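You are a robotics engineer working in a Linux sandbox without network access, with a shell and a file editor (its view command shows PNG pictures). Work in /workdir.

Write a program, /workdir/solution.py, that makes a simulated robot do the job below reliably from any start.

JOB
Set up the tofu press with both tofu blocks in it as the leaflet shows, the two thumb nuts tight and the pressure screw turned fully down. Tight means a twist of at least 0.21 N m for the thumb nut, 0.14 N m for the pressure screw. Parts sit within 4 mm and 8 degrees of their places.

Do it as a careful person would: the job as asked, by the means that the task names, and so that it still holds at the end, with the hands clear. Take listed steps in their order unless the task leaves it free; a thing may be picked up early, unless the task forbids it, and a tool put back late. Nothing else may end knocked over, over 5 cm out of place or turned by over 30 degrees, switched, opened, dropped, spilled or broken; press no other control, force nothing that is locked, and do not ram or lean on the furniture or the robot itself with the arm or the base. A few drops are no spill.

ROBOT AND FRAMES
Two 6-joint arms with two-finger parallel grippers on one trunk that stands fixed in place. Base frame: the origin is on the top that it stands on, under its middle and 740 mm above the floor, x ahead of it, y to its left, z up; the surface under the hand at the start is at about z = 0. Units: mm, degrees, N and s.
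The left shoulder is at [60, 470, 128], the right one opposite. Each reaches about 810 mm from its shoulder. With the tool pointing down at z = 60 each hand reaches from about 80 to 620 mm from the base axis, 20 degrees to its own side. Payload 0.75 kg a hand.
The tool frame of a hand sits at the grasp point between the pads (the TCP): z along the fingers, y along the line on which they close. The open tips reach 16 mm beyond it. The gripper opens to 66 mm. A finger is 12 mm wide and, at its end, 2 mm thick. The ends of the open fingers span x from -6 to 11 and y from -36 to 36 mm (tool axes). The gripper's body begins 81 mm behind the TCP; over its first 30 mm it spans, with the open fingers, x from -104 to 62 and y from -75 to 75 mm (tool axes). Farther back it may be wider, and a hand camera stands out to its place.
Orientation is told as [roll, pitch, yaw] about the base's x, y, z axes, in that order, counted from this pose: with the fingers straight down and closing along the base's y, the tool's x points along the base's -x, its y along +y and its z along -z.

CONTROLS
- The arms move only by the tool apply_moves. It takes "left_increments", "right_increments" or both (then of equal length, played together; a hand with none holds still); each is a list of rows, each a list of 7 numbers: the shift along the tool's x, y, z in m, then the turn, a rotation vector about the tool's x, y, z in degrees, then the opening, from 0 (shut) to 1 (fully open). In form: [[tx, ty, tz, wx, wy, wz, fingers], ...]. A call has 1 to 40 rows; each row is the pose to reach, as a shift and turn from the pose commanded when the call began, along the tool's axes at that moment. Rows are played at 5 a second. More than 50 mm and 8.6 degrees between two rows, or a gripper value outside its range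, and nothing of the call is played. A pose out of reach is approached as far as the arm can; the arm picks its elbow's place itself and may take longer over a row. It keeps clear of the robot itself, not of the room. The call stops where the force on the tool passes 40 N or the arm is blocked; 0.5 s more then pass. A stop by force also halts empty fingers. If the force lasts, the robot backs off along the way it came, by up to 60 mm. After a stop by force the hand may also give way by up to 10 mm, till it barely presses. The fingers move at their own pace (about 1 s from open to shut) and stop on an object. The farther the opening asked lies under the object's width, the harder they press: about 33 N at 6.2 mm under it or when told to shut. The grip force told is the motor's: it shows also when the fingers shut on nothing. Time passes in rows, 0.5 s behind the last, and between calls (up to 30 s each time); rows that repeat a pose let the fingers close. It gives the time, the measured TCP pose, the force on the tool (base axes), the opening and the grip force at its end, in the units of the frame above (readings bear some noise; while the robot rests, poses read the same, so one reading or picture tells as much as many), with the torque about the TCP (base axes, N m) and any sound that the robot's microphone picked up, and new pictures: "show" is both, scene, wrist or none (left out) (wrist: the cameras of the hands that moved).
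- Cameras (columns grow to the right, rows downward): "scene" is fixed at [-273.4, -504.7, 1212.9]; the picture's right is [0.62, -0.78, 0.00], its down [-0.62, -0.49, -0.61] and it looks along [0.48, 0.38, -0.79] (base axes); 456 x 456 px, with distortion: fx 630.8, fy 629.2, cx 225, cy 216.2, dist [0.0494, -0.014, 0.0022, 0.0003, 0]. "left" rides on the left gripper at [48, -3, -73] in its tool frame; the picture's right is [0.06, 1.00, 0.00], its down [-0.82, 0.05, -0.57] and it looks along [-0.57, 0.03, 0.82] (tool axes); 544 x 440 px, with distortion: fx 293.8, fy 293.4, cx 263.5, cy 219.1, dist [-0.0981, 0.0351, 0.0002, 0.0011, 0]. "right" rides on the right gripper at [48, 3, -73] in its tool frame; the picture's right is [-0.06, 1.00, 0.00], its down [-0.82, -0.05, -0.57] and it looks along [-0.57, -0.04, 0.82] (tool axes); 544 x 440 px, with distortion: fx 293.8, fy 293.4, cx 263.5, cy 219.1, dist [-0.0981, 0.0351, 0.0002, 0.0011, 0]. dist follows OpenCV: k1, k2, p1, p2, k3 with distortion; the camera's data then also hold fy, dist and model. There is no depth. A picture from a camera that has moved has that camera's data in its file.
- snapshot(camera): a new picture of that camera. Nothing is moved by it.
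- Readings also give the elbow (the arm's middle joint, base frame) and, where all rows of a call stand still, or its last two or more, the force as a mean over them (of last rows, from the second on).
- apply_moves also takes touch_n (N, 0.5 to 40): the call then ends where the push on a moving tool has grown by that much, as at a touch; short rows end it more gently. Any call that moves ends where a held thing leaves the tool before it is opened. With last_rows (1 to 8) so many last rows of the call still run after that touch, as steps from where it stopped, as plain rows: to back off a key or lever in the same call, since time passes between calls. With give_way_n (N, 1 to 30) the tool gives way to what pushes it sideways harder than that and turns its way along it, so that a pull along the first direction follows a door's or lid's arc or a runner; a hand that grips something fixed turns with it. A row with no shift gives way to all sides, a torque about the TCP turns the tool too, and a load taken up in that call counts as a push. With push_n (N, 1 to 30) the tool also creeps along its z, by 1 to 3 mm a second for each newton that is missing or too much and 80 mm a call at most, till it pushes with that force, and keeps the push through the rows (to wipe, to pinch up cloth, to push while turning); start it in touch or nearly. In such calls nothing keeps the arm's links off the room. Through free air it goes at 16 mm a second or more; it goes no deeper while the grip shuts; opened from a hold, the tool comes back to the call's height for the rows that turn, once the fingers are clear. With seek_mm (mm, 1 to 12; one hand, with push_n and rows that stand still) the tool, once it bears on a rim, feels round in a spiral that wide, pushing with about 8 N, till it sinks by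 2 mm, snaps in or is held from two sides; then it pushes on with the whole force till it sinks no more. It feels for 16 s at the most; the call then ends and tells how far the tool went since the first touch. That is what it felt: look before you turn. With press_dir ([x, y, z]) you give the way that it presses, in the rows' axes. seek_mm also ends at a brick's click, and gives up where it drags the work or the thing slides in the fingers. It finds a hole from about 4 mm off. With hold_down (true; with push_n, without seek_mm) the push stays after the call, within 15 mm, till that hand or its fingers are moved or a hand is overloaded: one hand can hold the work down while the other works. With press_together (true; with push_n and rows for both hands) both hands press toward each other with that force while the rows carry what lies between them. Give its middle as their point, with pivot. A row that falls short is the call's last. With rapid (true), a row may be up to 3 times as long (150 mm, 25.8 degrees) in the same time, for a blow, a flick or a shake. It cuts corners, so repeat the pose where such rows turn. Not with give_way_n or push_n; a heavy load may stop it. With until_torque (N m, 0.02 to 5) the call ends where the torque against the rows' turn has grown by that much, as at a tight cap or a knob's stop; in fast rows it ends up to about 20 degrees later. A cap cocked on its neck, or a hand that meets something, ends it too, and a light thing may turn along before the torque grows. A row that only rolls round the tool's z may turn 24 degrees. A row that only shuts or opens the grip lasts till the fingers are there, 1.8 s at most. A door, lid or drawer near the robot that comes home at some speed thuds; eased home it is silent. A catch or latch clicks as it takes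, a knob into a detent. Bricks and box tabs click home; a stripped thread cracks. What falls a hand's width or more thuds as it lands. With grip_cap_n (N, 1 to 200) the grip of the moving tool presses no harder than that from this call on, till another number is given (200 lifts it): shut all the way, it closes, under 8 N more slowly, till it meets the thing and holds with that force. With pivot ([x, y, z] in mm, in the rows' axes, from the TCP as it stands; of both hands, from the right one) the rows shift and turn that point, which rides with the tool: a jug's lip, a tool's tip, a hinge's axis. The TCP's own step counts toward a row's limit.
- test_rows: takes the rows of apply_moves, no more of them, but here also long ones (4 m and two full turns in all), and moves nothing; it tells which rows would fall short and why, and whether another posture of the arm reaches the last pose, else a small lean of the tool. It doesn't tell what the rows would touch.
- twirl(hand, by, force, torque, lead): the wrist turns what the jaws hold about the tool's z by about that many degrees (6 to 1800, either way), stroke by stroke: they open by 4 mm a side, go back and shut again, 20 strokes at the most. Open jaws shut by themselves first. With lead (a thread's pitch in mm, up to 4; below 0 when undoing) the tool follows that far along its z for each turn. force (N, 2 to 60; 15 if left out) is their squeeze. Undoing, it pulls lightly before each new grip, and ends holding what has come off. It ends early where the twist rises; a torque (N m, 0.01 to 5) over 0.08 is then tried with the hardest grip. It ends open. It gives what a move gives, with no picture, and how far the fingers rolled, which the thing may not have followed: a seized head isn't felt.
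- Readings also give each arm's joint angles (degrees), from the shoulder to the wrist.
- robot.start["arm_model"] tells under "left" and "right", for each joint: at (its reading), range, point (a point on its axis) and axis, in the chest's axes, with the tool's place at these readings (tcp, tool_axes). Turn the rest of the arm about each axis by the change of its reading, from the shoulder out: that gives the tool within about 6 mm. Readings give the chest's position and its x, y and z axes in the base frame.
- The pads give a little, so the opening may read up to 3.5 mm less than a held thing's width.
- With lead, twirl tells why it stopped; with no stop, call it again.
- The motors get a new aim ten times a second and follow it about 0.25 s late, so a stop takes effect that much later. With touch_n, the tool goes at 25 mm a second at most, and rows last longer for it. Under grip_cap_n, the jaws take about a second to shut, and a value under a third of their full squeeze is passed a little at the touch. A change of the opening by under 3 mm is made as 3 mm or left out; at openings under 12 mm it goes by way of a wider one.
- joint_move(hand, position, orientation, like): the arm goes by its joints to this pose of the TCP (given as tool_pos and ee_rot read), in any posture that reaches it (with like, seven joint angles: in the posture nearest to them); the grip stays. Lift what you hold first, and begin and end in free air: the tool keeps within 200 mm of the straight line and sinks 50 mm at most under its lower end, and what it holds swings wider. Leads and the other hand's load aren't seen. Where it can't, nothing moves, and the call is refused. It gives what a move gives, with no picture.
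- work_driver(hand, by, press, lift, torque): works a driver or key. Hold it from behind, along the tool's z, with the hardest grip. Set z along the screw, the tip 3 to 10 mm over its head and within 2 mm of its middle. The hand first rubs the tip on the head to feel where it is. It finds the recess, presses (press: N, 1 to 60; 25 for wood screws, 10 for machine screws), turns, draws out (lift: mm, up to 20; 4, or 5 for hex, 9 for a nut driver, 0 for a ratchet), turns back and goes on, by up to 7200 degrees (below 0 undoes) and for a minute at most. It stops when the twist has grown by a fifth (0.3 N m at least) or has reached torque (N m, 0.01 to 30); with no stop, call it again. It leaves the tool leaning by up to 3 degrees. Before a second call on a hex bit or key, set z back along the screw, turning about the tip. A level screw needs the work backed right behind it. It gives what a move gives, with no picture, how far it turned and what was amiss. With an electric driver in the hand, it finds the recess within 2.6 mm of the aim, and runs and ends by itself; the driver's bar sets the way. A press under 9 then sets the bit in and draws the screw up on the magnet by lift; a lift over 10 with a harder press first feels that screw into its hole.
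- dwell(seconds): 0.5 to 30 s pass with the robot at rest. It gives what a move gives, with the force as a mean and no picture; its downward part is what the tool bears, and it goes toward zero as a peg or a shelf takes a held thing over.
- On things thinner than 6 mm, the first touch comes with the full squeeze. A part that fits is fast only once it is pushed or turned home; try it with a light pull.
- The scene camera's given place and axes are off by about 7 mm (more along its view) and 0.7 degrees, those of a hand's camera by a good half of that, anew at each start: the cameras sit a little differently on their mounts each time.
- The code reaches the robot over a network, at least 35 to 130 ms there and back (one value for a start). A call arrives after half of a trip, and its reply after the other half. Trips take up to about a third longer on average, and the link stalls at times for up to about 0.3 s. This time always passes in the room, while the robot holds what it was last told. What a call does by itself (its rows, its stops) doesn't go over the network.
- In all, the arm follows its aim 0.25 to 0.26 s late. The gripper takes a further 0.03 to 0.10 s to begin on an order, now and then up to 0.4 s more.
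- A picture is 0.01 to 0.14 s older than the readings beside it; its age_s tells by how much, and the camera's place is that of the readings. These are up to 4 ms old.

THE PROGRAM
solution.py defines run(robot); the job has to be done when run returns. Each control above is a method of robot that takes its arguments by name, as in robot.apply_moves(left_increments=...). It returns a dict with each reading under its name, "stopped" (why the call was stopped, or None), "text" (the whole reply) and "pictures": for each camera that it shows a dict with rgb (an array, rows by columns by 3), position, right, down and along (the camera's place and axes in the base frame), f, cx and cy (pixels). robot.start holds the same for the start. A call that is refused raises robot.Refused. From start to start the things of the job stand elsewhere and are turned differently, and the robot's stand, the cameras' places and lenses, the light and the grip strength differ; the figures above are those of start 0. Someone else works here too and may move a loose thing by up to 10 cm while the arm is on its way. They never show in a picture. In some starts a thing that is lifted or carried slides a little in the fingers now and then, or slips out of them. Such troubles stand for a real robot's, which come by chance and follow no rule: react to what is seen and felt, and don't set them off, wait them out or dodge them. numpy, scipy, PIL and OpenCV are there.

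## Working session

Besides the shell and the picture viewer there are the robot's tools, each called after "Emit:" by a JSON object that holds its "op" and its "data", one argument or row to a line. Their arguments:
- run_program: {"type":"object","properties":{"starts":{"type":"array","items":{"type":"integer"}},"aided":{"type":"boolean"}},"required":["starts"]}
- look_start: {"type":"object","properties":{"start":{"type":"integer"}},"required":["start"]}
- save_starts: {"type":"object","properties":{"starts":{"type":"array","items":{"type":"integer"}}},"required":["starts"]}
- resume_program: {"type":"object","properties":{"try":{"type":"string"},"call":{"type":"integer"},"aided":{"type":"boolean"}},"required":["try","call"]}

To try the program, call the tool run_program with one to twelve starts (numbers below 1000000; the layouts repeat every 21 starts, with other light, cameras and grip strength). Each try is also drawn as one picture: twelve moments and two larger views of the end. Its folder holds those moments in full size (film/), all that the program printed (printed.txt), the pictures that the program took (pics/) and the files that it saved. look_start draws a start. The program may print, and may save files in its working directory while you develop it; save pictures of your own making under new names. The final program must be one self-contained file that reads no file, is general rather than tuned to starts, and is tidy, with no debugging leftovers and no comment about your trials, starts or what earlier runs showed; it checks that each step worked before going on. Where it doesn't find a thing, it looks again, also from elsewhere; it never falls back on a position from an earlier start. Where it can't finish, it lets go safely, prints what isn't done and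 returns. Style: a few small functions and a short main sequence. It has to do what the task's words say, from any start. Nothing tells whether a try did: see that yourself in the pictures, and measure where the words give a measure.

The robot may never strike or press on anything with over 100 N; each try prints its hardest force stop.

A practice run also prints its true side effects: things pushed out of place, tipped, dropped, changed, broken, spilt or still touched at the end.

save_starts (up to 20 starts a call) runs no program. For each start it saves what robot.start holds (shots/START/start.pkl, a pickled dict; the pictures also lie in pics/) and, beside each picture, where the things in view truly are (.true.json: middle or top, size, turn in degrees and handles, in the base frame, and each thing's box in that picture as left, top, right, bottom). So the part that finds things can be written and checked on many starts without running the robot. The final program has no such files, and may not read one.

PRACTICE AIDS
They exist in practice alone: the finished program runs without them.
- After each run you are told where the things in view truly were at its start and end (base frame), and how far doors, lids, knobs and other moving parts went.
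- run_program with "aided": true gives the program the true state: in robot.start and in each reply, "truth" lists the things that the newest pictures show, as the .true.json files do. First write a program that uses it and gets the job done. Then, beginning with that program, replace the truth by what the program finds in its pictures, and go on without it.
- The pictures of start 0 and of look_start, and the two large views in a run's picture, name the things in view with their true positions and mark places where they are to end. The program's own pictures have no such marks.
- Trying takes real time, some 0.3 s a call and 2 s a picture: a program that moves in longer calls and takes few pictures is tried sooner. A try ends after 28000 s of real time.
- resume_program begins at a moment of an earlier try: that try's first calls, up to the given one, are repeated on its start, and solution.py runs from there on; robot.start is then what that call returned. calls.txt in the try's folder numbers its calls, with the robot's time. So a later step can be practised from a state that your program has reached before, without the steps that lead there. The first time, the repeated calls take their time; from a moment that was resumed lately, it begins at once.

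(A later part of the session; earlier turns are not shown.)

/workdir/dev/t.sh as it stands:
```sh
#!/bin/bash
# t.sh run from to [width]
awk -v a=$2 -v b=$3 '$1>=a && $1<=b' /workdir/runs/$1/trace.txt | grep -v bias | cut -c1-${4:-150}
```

View /workdir/dev/m1.png

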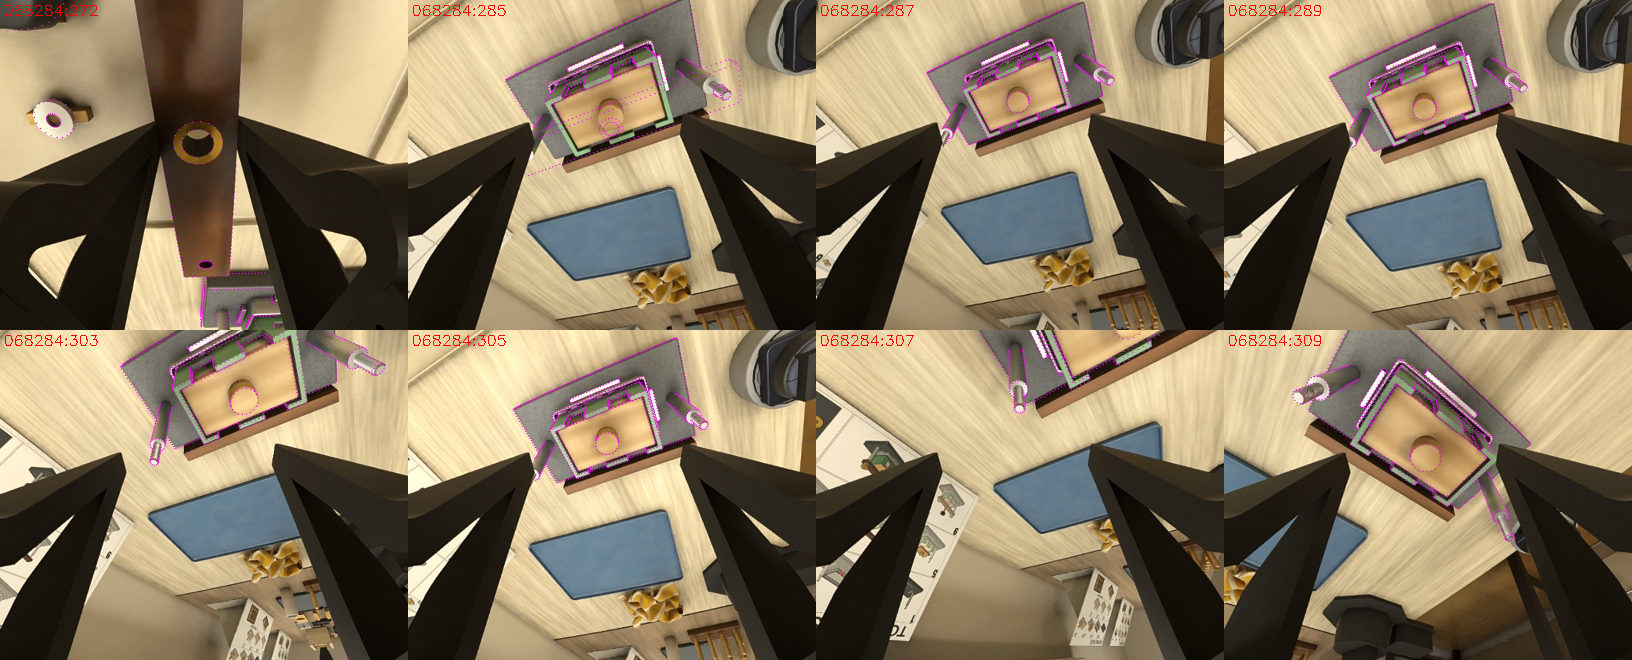

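```bash
cd /workdir && dev/t.sh 066_start279 612 640 150 | grep -v "obs base\|obs cross"; dev/t.sh 064_start257 640 660 150 | grep -v "obs base\|obs cross"
```

```text
612 apply r [151.  -19.3 171.9] F [-0.3  1.6  1.6] M -0.04 op 48.3 0.1 
613 apply r [152.4 -19.5 165.1] F [0.3 0.7 2.5] M 0.08 op 48.3 0.1 
614 apply r [152.6 -18.3 161.5] F [0.2 2.1 2. ] M -0.1 op 48.3 0.0 
615 apply r [151.6 -17.2 159.5] F [-0.5  1.3  2.6] M -0.04 op 48.3 0.1 
616 apply r [152.5 -17.7 155.2] F [-1.3  1.2  2.3] M -0.03 op 48.3 0.1 
617 apply r [152.4 -19.2 150.3] F [0.6 2.  2.1] M -0.02 op 48.3 0.1 
617    glide True [-0.1  0.8  2.9] [0.3 0.1 0.1]
618 apply r [151.8 -18.6 149.7] F [-1.  -1.3  0.5] M 0.01 op 28.1 15.7 {'grip_cap_n': 16.0}
619 apply r [151.8 -18.5 149.7] F [-0.6 -2.3  1.1] M -0.02 op 28.1 16.2 
619 >> regrip [ 0.  -0.4  1.2]
620 apply r [152.6 -17.9 148.7] F [1.4 3.9 0.9] M 0.09 op 27.1 15.6 {'until_torque': 0.12}
621 apply r [152.2 -18.9 148.7] F [-0.4  0.3  1.6] M -0.02 op 48.3 0.1 
622 apply r [151.1 -17.5 173.2] F [-1.   1.5 -3. ] M -0.06 op 48.3 0.2 
623 apply r [153.3 -16.9 176.6] F [0.6 5.1 0.5] M -0.05 op 48.3 0.0 
624    obs thumb nut 0.843077872520689 r0.84 s0.94/60 shift [  0.2  -0.3  -0.8   0.1  -0.  -10.4] at [148.2 -14.3 133.7]
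625 apply r [151.9 -20.4 170.5] F [-0.5  2.   2.2] M 0.05 op 48.3 0.0 
626 apply r [152.1 -18.2 166. ] F [-0.4  2.2  1.8] M 0.05 op 48.3 0.0 
627 apply r [152.6 -18.2 162.5] F [-0.4  0.8  2.1] M -0.04 op 48.3 0.1 
628 apply r [152.9 -17.5 158.3] F [0.4 1.4 3.2] M 0.0 op 48.3 0.0 
629 apply r [152.  -18.8 153.8] F [ 0.  -1.5  1. ] M -0.07 op 48.3 0.0 
630 apply r [152.1 -18.5 150.3] F [0.1 2.8 2. ] M 0.07 op 48.3 0.2 
630    glide True [0.3 0.2 2.1] [-0.   0.2  0.2]
631 apply r [152.  -18.7 149.2] F [-0.1 -2.5 -0.9] M 0.11 op 28.1 14.7 {'grip_cap_n': 16.0}
632 apply r [152.  -18.7 149.2] F [-0.5 -2.1 -0.5] M 0.14 op 28.1 14.8 
632 >> regrip [ 0.1 -0.3  0.4]
633 apply r [129.1 -13.6 148.5] F [-0.3  2.6  2.7] M -0.11 op 0.0 20.9 {'until_torque': 0.12} stopped in row 25 (right hand): the held thing left the 
633 >> second nut: the right arm was stopped: stopped in row 25 (right hand): the held thing left the tool; the commanded pose is now the measured one
634 apply l [268.9 428.8 262.5] F [-0.1 -0.3  0.7] M 0.01 op 66.0 0.0 
635 apply r [129.5 -13.8 148.2] F [-1.6 -3.7 -1.9] M -0.06 op 12.0 0.0 
636 apply r [129.3 -13.8 197.6] F [-0.7 -4.2 -3.2] M 0.08 op 12.0 0.0 
637 apply r [228.8 -59.9 234.7] F [-0.2  1.1 -2. ] M -0.09 op 66.0 0.0 
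639    obs mold 0.7750906339649805 r0.78 s0.84/224 r0.79 s0.84/224 shift [ 0. -0. -0. -0.  0. -0.] at [238.1 -19.1  26.9]
640 test every row is in reach
640 apply r [135.4 -19.9 163.1] F [-0.5  1.2  2.9] M 0.04 op 48.2 0.1 
641 apply r [136.6 -20.9 158.4] F [0.3 0.9 2.5] M 0.08 op 48.2 0.0 
642 apply r [135.8 -20.2 152.6] F [-0.1  2.6  2.5] M 0.02 op 48.2 0.0 
642    glide True [ 0.2 -0.1  1.6] [-0.1  0.2  0. ]
643 apply r [135.5 -21.3 151.4] F [-0.3  1.4  5.1] M 0.09 op 28.2 14.0 {'grip_cap_n': 16.0}
644 apply r [135.5 -21.2 151.4] F [0.8 2.6 4.5] M 0.06 op 28.0 13.3 
644 >> regrip [-0.5 -0.7  1.5]
645 apply r [137.2 -21.1 150.3] F [0.4 0.7 4.9] M 0.12 op 27.2 14.2 {'until_torque': 0.12}
646 apply r [137.2 -20.6 150.2] F [0.4 2.  1.5] M 0.1 op 48.2 0.1 
647 apply r [136.8 -21.4 172.6] F [ 1.2 -0.4 -4.1] M 0.1 op 48.2 0.1 
648 apply r [136.9 -20.3 177.2] F [ 0.1  1.3 -1.4] M -0.05 op 48.2 0.1 
649    obs thumb nut 0.8589085278933837 r0.86 s0.96/60 shift [-0.4 -0.7 -0.9  0.2 -0.1  1.8] at [142.4 -18.5 133.7]
650 apply r [136.5 -20.3 170.3] F [0.9 0.6 2.2] M -0.02 op 48.2 0.0 
651 apply r [134.4 -20.9 166.6] F [-0.2  1.8  2.7] M 0.08 op 48.2 0.2 
652 apply r [137.1 -21.4 162.5] F [0.5 2.2 3.1] M 0.12 op 48.2 0.1 
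653 apply r [135.7 -21.6 155.5] F [-0.2 -3.2 -0.1] M -0.03 op 48.2 0.0 
654 apply r [135.9 -20.1 154.4] F [0.4 2.1 2.4] M 0.1 op 48.2 0.1 
654    glide True [-0.  -0.9 -1.1] [-0.  -0.4  0. ]
655 apply r [136.3 -20.2 153. ] F [ 0.  -3.8 -1.2] M 0.12 op 28.0 13.9 {'grip_cap_n': 16.0}
656 apply r [136.3 -20.2 153. ] F [-0.2 -2.7  0.8] M 0.1 op 28.0 13.8 
656 >> regrip [-0.5 -0.7  0.5]
657 apply r [114.1 -16.7 151.4] F [-0.1  1.1  0.4] M -0.05 op 0.0 19.2 {'until_torque': 0.12} stopped in row 25 (right hand): the held thing left the 
657 >> second nut: the right arm was stopped: stopped in row 25 (right hand): the held thing left the tool; the commanded pose is now the measured one
658 apply l [258.7 424.8 264.8] F [ 0.   0.1 -0.4] M -0.05 op 66.0 0.1 
659 apply r [114.  -17.8 151.6] F [-0.6 -1.9 -0.1] M 0.0 op 12.0 0.1 
660 apply r [114.4 -17.9 204.4] F [-0.7 -7.  -3.2] M 0.06 op 12.0 0.0 
```

```bash
cd /workdir; wc -l src/*.py; cat src/d_skills.py
```

```text
  217 src/a_geometry.py
  313 src/b_vision.py
  224 src/c_arm.py
  537 src/d_skills.py
  219 src/e_job.py
 1510 total

# ---------------------------------------------------------------- getting about and looking

def finger_points(opening):
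    sections = np.array([[-2.4, 7.4, 2.5, TIP], [-14, 14, 16, -15], [-22, 18, 28, -50]])
    cuts = np.concatenate([np.linspace(a, b, 7) for a, b in zip(sections, sections[1:])])
    return np.array([[x, side * (opening / 2 + y), z] for *xs, thick, z in cuts
                     for x in np.linspace(*xs, 4) for y in (0, thick) for side in (1, -1)])


def clearance(arm, tool, opening, skip=()):
    """Room between the hand at this pose, with what it holds, and all that is known."""
    fingers, body = apply(tool, finger_points(opening)), apply(tool, HAND.points[::8])
    room = [norm(np.r_[fingers, body][:, :2], axis=1).min() - 20, body[:, 2].min() - 15, fingers[:, 2].min() - 4]
    if arm.held:
        fingers = np.r_[fingers, apply(tool @ arm.held.local(), arm.held.shape.points)]
    for part in arm.belief.parts:
        if part.known and part is not arm.held and part not in skip:
            into = inv(part.pose()) @ tool
            room += [part.shape.distance(apply(inv(part.pose()), fingers)).min(),
                     HAND.distance(apply(inv(into), part.shape.points)).min()]
    return min(room)


def overreach(tool):
    """How far the hand gets into the back of the bench, where the leaflet leans."""
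    x, y, z = apply(tool, np.r_[finger_points(FULL), HAND.points]).T
    return max(np.minimum(x - z / 2 - 490, y + 250).max(), 0)


def raised(pose, height):
    return twist(z=max(height - pose[2, 3], 0)) @ pose


def travel(arm, goal, lowest=110.):
    """Goes to goal, passing over whatever stands in between."""
    start, step = arm.pose(), 25. if arm.held else 45.
    if norm((goal - start)[:2, 3]) < 30 and norm(between(start, goal)[3:]) < 20:
        return arm.move(goal, step=step)
    for height in np.arange(lowest, 280, 20):
        up, over = raised(start, height), raised(goal, height)
        path = arm.line(arm.aim(up), arm.aim(over), 45)
        if all(clearance(arm, arm.chain(joints)[-1], arm.opening) > 16 for joints in path[1:-1]):
            break
    arm.move(up, over, goal, step=step)


def viewpoint(arm, spot, height, roll=0.):
    """A pose from which the camera sees the spot, leaning no more than the reach demands."""
    way = heading(np.subtract(spot, arm.shoulder[:2]))
    for lean in range(0, 61, 6):
        pose = (twist(*spot, rz=way) @ twist(ry=-lean) @ twist(z=height, rz=roll)
                @ DOWN @ twist(x=.17 * height))
        if arm.reaches(pose, 560):
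            break
    return pose


def see(arm, *parts):
    """Takes a picture; tells for each part if it is about where it was thought to be."""
    view = arm.look()
    return [part.known and observe(arm, view, part) for part in parts]


# Nothing else looks like the base, while many a dark patch looks like the screw.
BENEFIT = {BASE: .14, SCREW: -.04}


def best_find(finds):
    return max(finds, key=lambda find: find.rating + find.rest.credit)


def believe(arm, view, part, find, least):
    """Takes a find for the part if it is rated well enough and its edges fit."""
    if find.rating + BENEFIT.get(part.shape, 0) > least:
        part.put(find.pose, slack=find.rest.slack)
        if not observe(arm, view, part):
            part.anchor = None
    return part.known


def spot(arm, view, part, middle, least, close=False):
    """Searches a picture for a part; gives a place that is worth a closer look if it can't be sure."""
    def allowed(grid):
        trunk, shoulder, aside = (norm(grid - at, axis=1) for at in (0, arm.shoulder[:2], middle))
        free = (trunk > 70) & (shoulder > 115) & (shoulder < 720) & (aside < (70 if close else 330))
        for other in arm.belief.parts:
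            if other.known and other is not arm.held and {part.shape, other.shape} != {SCREW, HOLDER}:
                level = np.full(len(grid), apply(other.pose(), other.shape.spots)[:, 2].mean())
                free &= (other.shape.distance(apply(inv(other.pose()), np.c_[grid, level])) > 7) | (part.shape is BASE)
        return free

    rests = RESTS.get(part.shape, [Rest(twist(z=4))])
    find = best_find(search(arm, view, part.shape, rest, middle, allowed) for rest in rests)
    if part.shape is BASE and part.lost_at is not None and (inv(part.lost_at) @ find.pose)[0, 0] < 0:
        find = find._replace(pose=find.pose @ twist(rz=180))
    whole = view.free[view.cells(apply(inv(arm.camera()) @ find.pose, part.shape.points))].mean() > .8
    if (whole or close) and believe(arm, view, part, find, least):
        return None
    return find.pose[:2, 3] if find.rating + BENEFIT.get(part.shape, 0) > .6 else None


def look_closely(arm, part, hint, roll, least):
    poses = [viewpoint(arm, hint, height, roll) for height in (260, 230, 190, 150, 120)]
    safe = [pose for pose in poses if arm.reaches(pose) and not overreach(pose)]
    roomy = [pose for pose in safe if clearance(arm, pose, FULL) > 25 and part.shape is not BASE]
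    if safe:
        travel(arm, (safe[:2] + roomy)[-1], 200)
        spot(arm, arm.look(), part, hint, least, close=True)


def locate(arm, wanted, places, others=()):
    """Looks from one place after another till the wanted part is found, noting others on the way."""
    places = places if wanted.lost_at is None else [wanted.lost_at[:2, 3], *places]
    arm.grip = FULL
    for least, roll, height in ((.72, 0, 260), (.69, 60, 200), (.66, -60, 230)):
        for middle in places:
            travel(arm, viewpoint(arm, middle, height, roll), 200)
            view, hints = arm.look(), {}
            for part in sorted(dict.fromkeys([wanted, *others]), key=lambda part: not part.known):
                if part.anchor is None:
                    hints[part] = spot(arm, view, part, middle, 1 if part is wanted and part.shape is SCREW else .73)
                elif not part.carrier:
                    observe(arm, view, part)
            if hints.get(wanted) is not None:
                look_closely(arm, wanted, hints[wanted], roll, least)
            if wanted.known:
                return
        for part in others:  # one of them may have been taken for the wanted part
            if part.known and not part.carrier:
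                part.lose()
    raise Failed(f'the {wanted.name} is nowhere to be seen')


def park(arm):
    travel(arm, twist(260, .9 * arm.shoulder[1], 260) @ DOWN, 200)


# ---------------------------------------------------------------- taking and placing

def from_above(depth, x=0., sides=(0,), turns=(0, 180)):
    """Grasps with the fingertips at this height of the part."""
    return [twist(rz=turn) @ twist(x, side, depth + TIP) @ DOWN for turn in turns for side in sides]


def by_head(slants):
    """Grasps of the screw's head from behind, the camera on the side of the shaft."""
    return Grip([twist(rz=turn) @ twist(ry=-slant) @ DOWN @ twist(-2, 0, 7.5 - TIP)
                 for slant in slants for turn in range(0, 360, 9)], 38, 52, room=3)


def by_shaft(pose):
    """Grasps of a lying screw's shaft that go so deep that it may be level or lean on its tip."""
    tips = twist(*apply(pose, -33 * UP)[:2], pose[2, 3] - 16, rz=heading(pose[:, 2]))
    return Grip([inv(pose) @ tips @ twist(ry=lean) @ DOWN @ twist(z=-TIP, rz=roll)
                 for lean in (-16, -8, 0, 8) for roll in (0, 180)], 9.5, 24, short=11)


ROUND = range(0, 360, 15)
# Wobble is how far a part may turn as the fingers shut; slack, how it may slide in them later;
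# room, the least that the hand needs around it; short, how far from the grasp it may be held up;
# push, how hard the fingers may come down on it.
Grip = namedtuple('Grip', 'grasps width opening play force wobble slack room short push',
                  defaults=[3, 200, .6, (2.5, .5, 2.5, 2, 4, 2), -25, 5, 11])
GRIPS = {
    PAN: Grip(from_above(10.5, -25, (40.5, -40.5)), 2, 18, 1.2, wobble=.9, slack=(2.5, .3, 2.5, .5, 1, .5)),
    MOLD: Grip(from_above(48, 0, (32.75, -32.75)), 4.5, 20, wobble=1.8),
    TOFU: Grip(from_above(29, 1), 49, 66, 5, 3.3, wobble=1.8, push=4.4),
    PLATE: Grip(from_above(16, 2, turns=(90, 270)), 25.5, 40),
    BAR: Grip(from_above(8.5), 32, 45),
    WASHER: Grip(from_above(-1.5, 2, turns=(-12, 0, 12, 168, 180, 192)), 24, 36),
    NUT: Grip(from_above(8.7, 2, turns=range(15, 360, 30)), 28, 44),
    SCREW: by_head((35, 55))}
STEEPLY = by_head((35, 55, 65, 75))
UPENDED = Grip([twist(z=-36, rz=turn) @ twist(ry=-slant) @ twist(z=-9) for slant in (45, 55) for turn in ROUND],
               9.5, 24, room=3)


class Cramped(Failed):
    """There is no room for the hand."""


def ease(arm, tool, opening, skip=(), least=-25):
    """Rates a pose of the tool by the room around it and by how little the wrist has to roll."""
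    if not arm.reaches(tool, SPAN):
        return -np.inf
    room = min(8, *(clearance(arm, tool @ twist(z=-back), opening, skip) for back in (0, 50)))
    room -= overreach(tool) / 5
    *_, forearm, bend, wrist = arm.aim(tool)
    return room - (abs(forearm) + abs(wrist)) / 90 - max(35 - bend, 0) / 8 if room > least else -np.inf


def best_of(arm, choices):
    """Among choices of a rating, a pose of the tool and an option, the best option that the robot allows."""
    for rating, tool, option in sorted(choices, key=lambda choice: -choice[0]):
        if np.isfinite(rating) and arm.allows(tool @ twist(z=4)):
            return option
    raise Cramped(f'the {arm.side} arm has no way to reach there')


def grips(arm):
    return abs(arm.opening - arm.hold.width + .5) < arm.hold.play


def squeeze(arm, force):
    arm.fingers(0, grip_cap_n=float(force))
    arm.fingers(0)


def pinch(arm, part, hold):
    """Shuts the fingers on a part; tofu is held firmly enough once it has given by 6 mm."""
    arm.hold = hold
    squeeze(arm, hold.force)
    if part.shape is TOFU and grips(arm) and arm.opening > 49.1:
        squeeze(arm, hold.force * (1 + (arm.opening - 48) / 6))
    if not grips(arm):
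        raise Failed(f'the fingers shut to {arm.opening:.0f} mm on the {part.name}')


def reach_for(arm, part, grasp, hold):
    """Comes up to the part, looking twice on the way, and shuts the fingers on it."""
    others = [other for other in arm.belief.parts if other is not part and other.known
              and norm((other.pose() - part.pose())[:2, 3]) < 110]
    for back, arm.grip in ((62, FULL), (26, hold.opening + 6)):
        expected = part.pose()
        travel(arm, expected @ grasp @ twist(z=-back))
        shown = see(arm, part, *others)[0]
        shift, turn = np.split(between(expected, part.pose()), 2)
        if not shown or norm(shift) > 12 or norm(turn) > 20:
            part.lose()
            raise Failed(f'the {part.name} is no longer there')
    goal, arm.grip = part.pose() @ grasp, hold.opening
    part.missed_with.append(goal[:3, 1])
    arrived = arm.glide(goal, way=goal[:3, 2], hardest=hold.push)
    if not arrived and norm(between(arm.pose(), goal)[:3]) > hold.short:
        raise Failed(f'the fingers could not get round the {part.name}')
    pinch(arm, part, hold)
    part.missed_with.pop()


def take(arm, part, *holds):
    def choice(hold, grasp):
        tool = part.pose() @ grasp
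        upright = 8 * grasp[2, 2] ** 2 - 8 * abs(tool[2, 1])
        missed = sum(4 * (tool[:3, 1] @ way) ** 4 for way in part.missed_with)
        return ease(arm, tool, hold.opening, [part], hold.room) + upright - missed, tool, (hold, grasp)

    hold, grasp = best_of(arm, [choice(hold, grasp) for hold in holds for grasp in hold.grasps])
    try:
        reach_for(arm, part, grasp, hold)
    except Failed:
        if part.known and not part.carrier:
            part.lose()
        raise
    x, _, z, _, pitch, _ = between(arm.pose(), part.pose() @ grasp)
    part.put(twist(x, 0, z, ry=pitch) @ inv(grasp), (.4, .2, .3, *[hold.wobble] * 3), arm, hold.slack)
    arm.held, part.taken_with = part, arm.pose()
    arm.move(twist(z=40) @ arm.pose(), step=15)
    check_held(arm)


def check_held(arm, *marks):
    """Looks at the held part; tells if any of these other parts is seen too."""
    *shown, held = see(arm, *marks, arm.held)
    if not (held and grips(arm)):
        raise Failed(f'the {arm.held.name} is not seen in the fingers')
    return any(shown)


def release(arm):
    part, arm.held = arm.held, None
    part.put(part.pose())
    arm.fingers(max(arm.hold.width + 10, 16))
    arm.fingers(arm.grip)


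def put_back(arm):
    """Sets a held part down where it was taken, to be looked for anew."""
    part = arm.held
    if part is None:
        return
    if grips(arm) or arm.opening > arm.hold.width:
        travel(arm, twist(z=30) @ part.taken_with)
        arm.glide(part.taken_with)
    release(arm)
    part.lose()
    arm.move(twist(z=50) @ arm.pose(), step=15, free=False)


def lay_handily(arm, screw, spots):
    """Lays an awkward or upended screw on one of these free spots, turned so that its head is easy to take."""
    def choice(tool):
        head = tool @ screw.local()
        taking = twist(*head[:3, 3], rz=heading(head[:, 2])) @ twist(ry=35) @ DOWN @ twist(z=-9)
        return ease(arm, tool, arm.hold.opening) + max(ease(arm, taking, STEEPLY.opening), -20), tool, tool

    if screw.pose()[2, 2] < -.9:
        take(arm, screw, UPENDED)
        grasp = inv(screw.local())
        lying = twist(ry=102) @ twist(rz=-heading(grasp[:, 2])) @ grasp
    else:
        take(arm, screw, STEEPLY, by_shaft(screw.pose()))
        lying = twist(*-screw.pose()[:3, 3]) @ arm.pose()
    screw.taken_with = best_of(arm, [choice(twist(*spot, 25, rz=turn) @ lying) for spot in spots for turn in ROUND])
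    put_back(arm)


# Marks are the parts to steer by, the base first. The seat is a pose on the carrier;
# entry is the height over it at which the rim is met.
Place = namedtuple('Place', 'marks carrier seat entry')


def seated(place):
    return place.carrier.pose() @ place.seat


def seek_on_press(arm, part, place):
    """Looks for a lost part on the press itself: on its seat, on the rim over that, or on the bed's edge."""
    def allowed(nearest, grid):
        twins = [other.pose()[:2, 3] for other in arm.belief.parts if other.known and other.shape is part.shape]
        aside = norm(grid - middle, axis=1)
        return np.all([aside >= nearest, aside < 120] + [norm(grid - at, axis=1) > 24 for at in twins], 0)

    middle, seat = place.marks[0].pose()[:2, 3], seated(place)[2, 3]
    rests = [(Rest(twist(z=z), slack=(4, 4, 3, 3, 3, 5)), partial(allowed, nearest))
             for z, nearest in ((seat, 0), (seat + place.entry, 0), (BED, 55))]
    for roll in (0, 80, -60):
        travel(arm, viewpoint(arm, middle, 230, roll), 200)
        view = arm.look()
        find = best_find(search(arm, view, part.shape, rest, middle, where) for rest, where in rests)
        if believe(arm, view, part, find, .66):
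            return
    raise Failed(f'the {part.name} is nowhere to be seen')


def height_of(part, place):
    return (part.pose() - seated(place))[2, 3]


def over(arm, place, height):
    """The tool pose that holds the part at this height over its seat."""
    return twist(z=height) @ seated(place) @ inv(arm.held.local())


def best_way_round(arm, place):
    """Turns the seat so that the hand has room and its camera faces the marks."""
    def choice(turned):
        tool = over(arm, turned, place.entry + 10)
        blind = max(apply(inv(tool), place.marks[0].pose()[:3, 3])[0], 0) / 15
        wound = max(arm.aim(tool)[5] + 20, 0) / 10 * (arm.held.shape in TURNING)
        return ease(arm, tool, arm.opening) - (blind + wound) * (tool[2, 2] < -.9), tool, turned

    turns = ROUND if arm.held.shape in (WASHER, NUT, SCREW) else (0, 180)
    return best_of(arm, [choice(place._replace(seat=place.seat @ twist(rz=turn))) for turn in turns])


def lower(arm, place, height, trims=0):
    """Lowers the held part toward this height over its seat and tells how high it then is."""
    goal, foot = over(arm, place, height), apply(arm.held.local(), UP * arm.held.shape.points[:, 2].min())
    arm.glide(goal, foot)
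    for _ in range(trims):
        if norm(arm.miss(goal, foot)[:2]) > .8:
            arm.steer(goal, foot, -UP, 0)
    return height_of(arm.held, place)


def line_up(arm, place):
    """Brings the held part just over the rim, looking twice on the way."""
    place.marks[0].loosen(.2)
    aslant = over(arm, place, 0)[2, 2] > -.9
    travel(arm, over(arm, place, place.entry + 38) @ twist(z=-15 * aslant, ry=28 * aslant))
    if not check_held(arm, *place.marks):
        arm.move(twist(z=70) @ arm.pose())
        arm.move(arm.pose() @ twist(y=np.copysign(60, arm.held.local()[1, 3])))
        if not check_held(arm, *place.marks):
            place.marks[0].lose()
            raise Failed(f'the {place.carrier.name} is not where it was')
        travel(arm, over(arm, place, place.entry + 38))
    arm.move(over(arm, place, place.entry + 22))
    lower(arm, place, place.entry + 6)
    check_held(arm, *place.marks)


def attempts(arm, place):
    """Lines the held part up again and again, feeling around its place after the first tries."""
    place = best_way_round(arm, place)
    for aside in (0, 0, 1.5, 1.5):
        aimed = place._replace(seat=place.seat @ twist(*aside * unit(RANDOM.normal(size=2))))
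        line_up(arm, aimed)
        yield place, aimed
        arm.held.loosen(1)
        arm.move(twist(z=20) @ arm.pose(), free=False)
    name = arm.held.name
    put_back(arm)
    raise Failed(f'the {name} does not go in')


def centre_mold(arm, place):
    """Shifts the mold back to the middle of the base by the plate that is held inside it."""
    (base, mold), aim = place.marks, over(arm, place, 4)
    for _ in range(6):
        off = (mold.pose() - base.pose())[:2, 3]
        if norm(off) < 1.6:
            return
        aim = twist(*-unit(off) * min(norm(off), 3)) @ aim
        arm.move(aim, free=False)
        mold.loosen(1)
        check_held(arm, base, mold)


def insert(arm, place, drop=0.):
    """Lowers the held part past the rim and lets it go at this height over its seat."""
    for place, aimed in attempts(arm, place):
        if lower(arm, aimed, place.entry - 6) > place.entry - 2.5:
            continue
        if arm.held.shape is PLATE:
            centre_mold(arm, place)
        lower(arm, place, drop, 2)
        if arm.held.shape is not TOFU:  # down in the mold, its edges can't be told from the other block's
            see(arm, arm.held)
        if height_of(arm.held, place) < (place.entry + drop) / 2:
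            release(arm)
            arm.move(arm.pose() @ twist(z=-45), step=20, free=False)
            return place


def offset(arm, part, place, least):
    """Looks how far the part is off its seat."""
    place.marks[0].loosen(.2)
    free = np.array([.3, .3, 1, .3, .3, 1]) if part.shape in TURNING else np.ones(6)
    part.put(place.seat, free * (1.5, 1.5, .7, .3, .3, 1.5), place.carrier, 3 * free)
    arm.fingers(FULL)
    for back in (0, 50):
        if back:
            arm.move(arm.pose() @ twist(z=-back))
        if see(arm, *place.marks, part)[-1] > least:
            return between(seated(place), part.pose())
    part.lose()
    raise Failed(f'the {part.name} is not in its place')


TOLERANCES = {TOFU: (9, 12, 20), MOLD: (2.2, 3.5, 3), NUT: (3, 1.5, 3), SCREW: (3, 1.5, 3)}


def confirm(arm, part, place, least=0.):
    """Makes sure that the part sits right; least is how plainly it has to show."""
    aside, above, askew = TOLERANCES.get(part.shape, (3, 3.5, 3))
    off = offset(arm, part, place, least)
    if norm(off[:2]) > aside or off[2] > above or norm(off[3:5]) > askew:
        raise Failed(f'the {part.name} does not sit right')
    if part.shape is TOFU:
        part.put(place.seat, np.ones(6), place.carrier)
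    part.slack = np.array([1, 1, .1, .1, .1, 1]) * (1.5 if part.shape in (MOLD, TOFU, PLATE) else .3)


def fell_home(arm, part, place):
    """Tells if a part that was lost over its seat has dropped into it."""
    if part.known or part.lost_at is None or norm((part.lost_at - seated(place))[:2, 3]) > 40:
        return False
    travel(arm, viewpoint(arm, seated(place)[:2, 3], 230), 200)
    try:
        confirm(arm, part, place, .72)
    except Failed:
        return False
    return True


# ---------------------------------------------------------------- threads

STROKE, RUBBING = 160, .09
FIRM = {NUT: .33, SCREW: .46}
TURNING = {NUT: Grip(from_above(2.5, turns=ROUND), 28, 48, force=16),
           SCREW: Grip(from_above(-6, turns=ROUND), 38, 58, force=16)}


def start_nut(arm, place):
    """Sets the held nut on its stud, turns it, and lets go once it withstands a light pull."""
    for place, aimed in attempts(arm, place):
        lower(arm, aimed, place.entry - 7)
        arm.roll(STROKE, until_torque=.15)
        before = arm.pose()
        arm.move(twist(z=7) @ before, free=False)
        if (arm.pose() - before)[2, 3] < 3:
            arm.move(before, free=False)
            release(arm)
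            arm.move(twist(z=25) @ arm.pose(), free=False)
            return


def regrip(arm, part, place, hard):
    """Takes the nut or screw anew with the wrist wound back: lightly on the wrist's axis, or hard with mid pad."""
    hold, height = TURNING[part.shape], height_of(part, place)
    arm.grip, grasp = hold.opening, hold.grasps[0]
    upright = seated(place) @ twist(z=height + 22) @ grasp
    arm.move(upright @ twist(rz=heading((inv(upright) @ arm.pose())[:, 0])), free=False)
    arm.roll(-STROKE / 2 if hard else -STROKE)
    place.marks[0].loosen(.3)
    part.put(twist(z=height) @ place.seat, (.4, .4, 2, .3, .3, 15), place.carrier, (1, 1, 4, 1, 1, 1))
    if not see(arm, *place.marks, part)[-1]:
        raise Failed(f'the {part.name} is not seen on its thread')
    axis = twist(*part.pose()[:3, 3] + UP * grasp[2, 3]) @ DOWN
    goal = axis @ twist(rz=heading((inv(axis) @ arm.pose())[:, 0])) @ twist(x=-1.7 * hard)
    if not arm.glide(goal) and arm.miss(goal, ORIGIN)[2] < -5:
        raise Failed(f'the fingers could not get round the {part.name}')
    pinch(arm, part, hold._replace(force=200) if hard else hold)


def strain(arm, firm):
    """Turns on in small steps till the twist is firm or the pads slide off; gives the most that was borne."""
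    most = 0.
    for _ in range(32):
        most = max(most, arm.roll(arm.command[5] + 1.5)[arm.side + '_moment'][2] - RUBBING)
        if most > firm or arm.opening < arm.hold.width - 2.5:
            break
    return most


def tighten(arm, part, place, torque):
    """Turns a nut or screw down, stroke by stroke, until it is on its seat and has borne this torque."""
    hold, firm, snug, borne = TURNING[part.shape], FIRM[part.shape], False, [0]
    tools = seated(place) @ twist(z=height_of(part, place) + 22) @ hold.grasps
    travel(arm, best_of(arm, [(ease(arm, tool, hold.opening, [part]), tool, tool) for tool in tools]))
    for _ in range(20):
        regrip(arm, part, place, snug)
        if snug:
            borne.append(strain(arm, firm))
            snug = borne[-1] > .12
        else:
            snug = bool(arm.roll(STROKE - 10, 24 if height_of(part, place) > 2.5 else 10, until_torque=.12)['stopped'])
        arm.fingers(hold.opening)
        if borne[-1] > firm or min(borne[-3:]) > torque + .04:
            arm.move(twist(z=40) @ arm.pose(), step=20, free=False)
            if height_of(part, place) > 1.5:
                confirm(arm, part, place)
            print(f'The {part.name} is down and has borne {borne[-1]:.2f} N m.')
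            return
    raise Failed(f'the {part.name} does not get tight')
```

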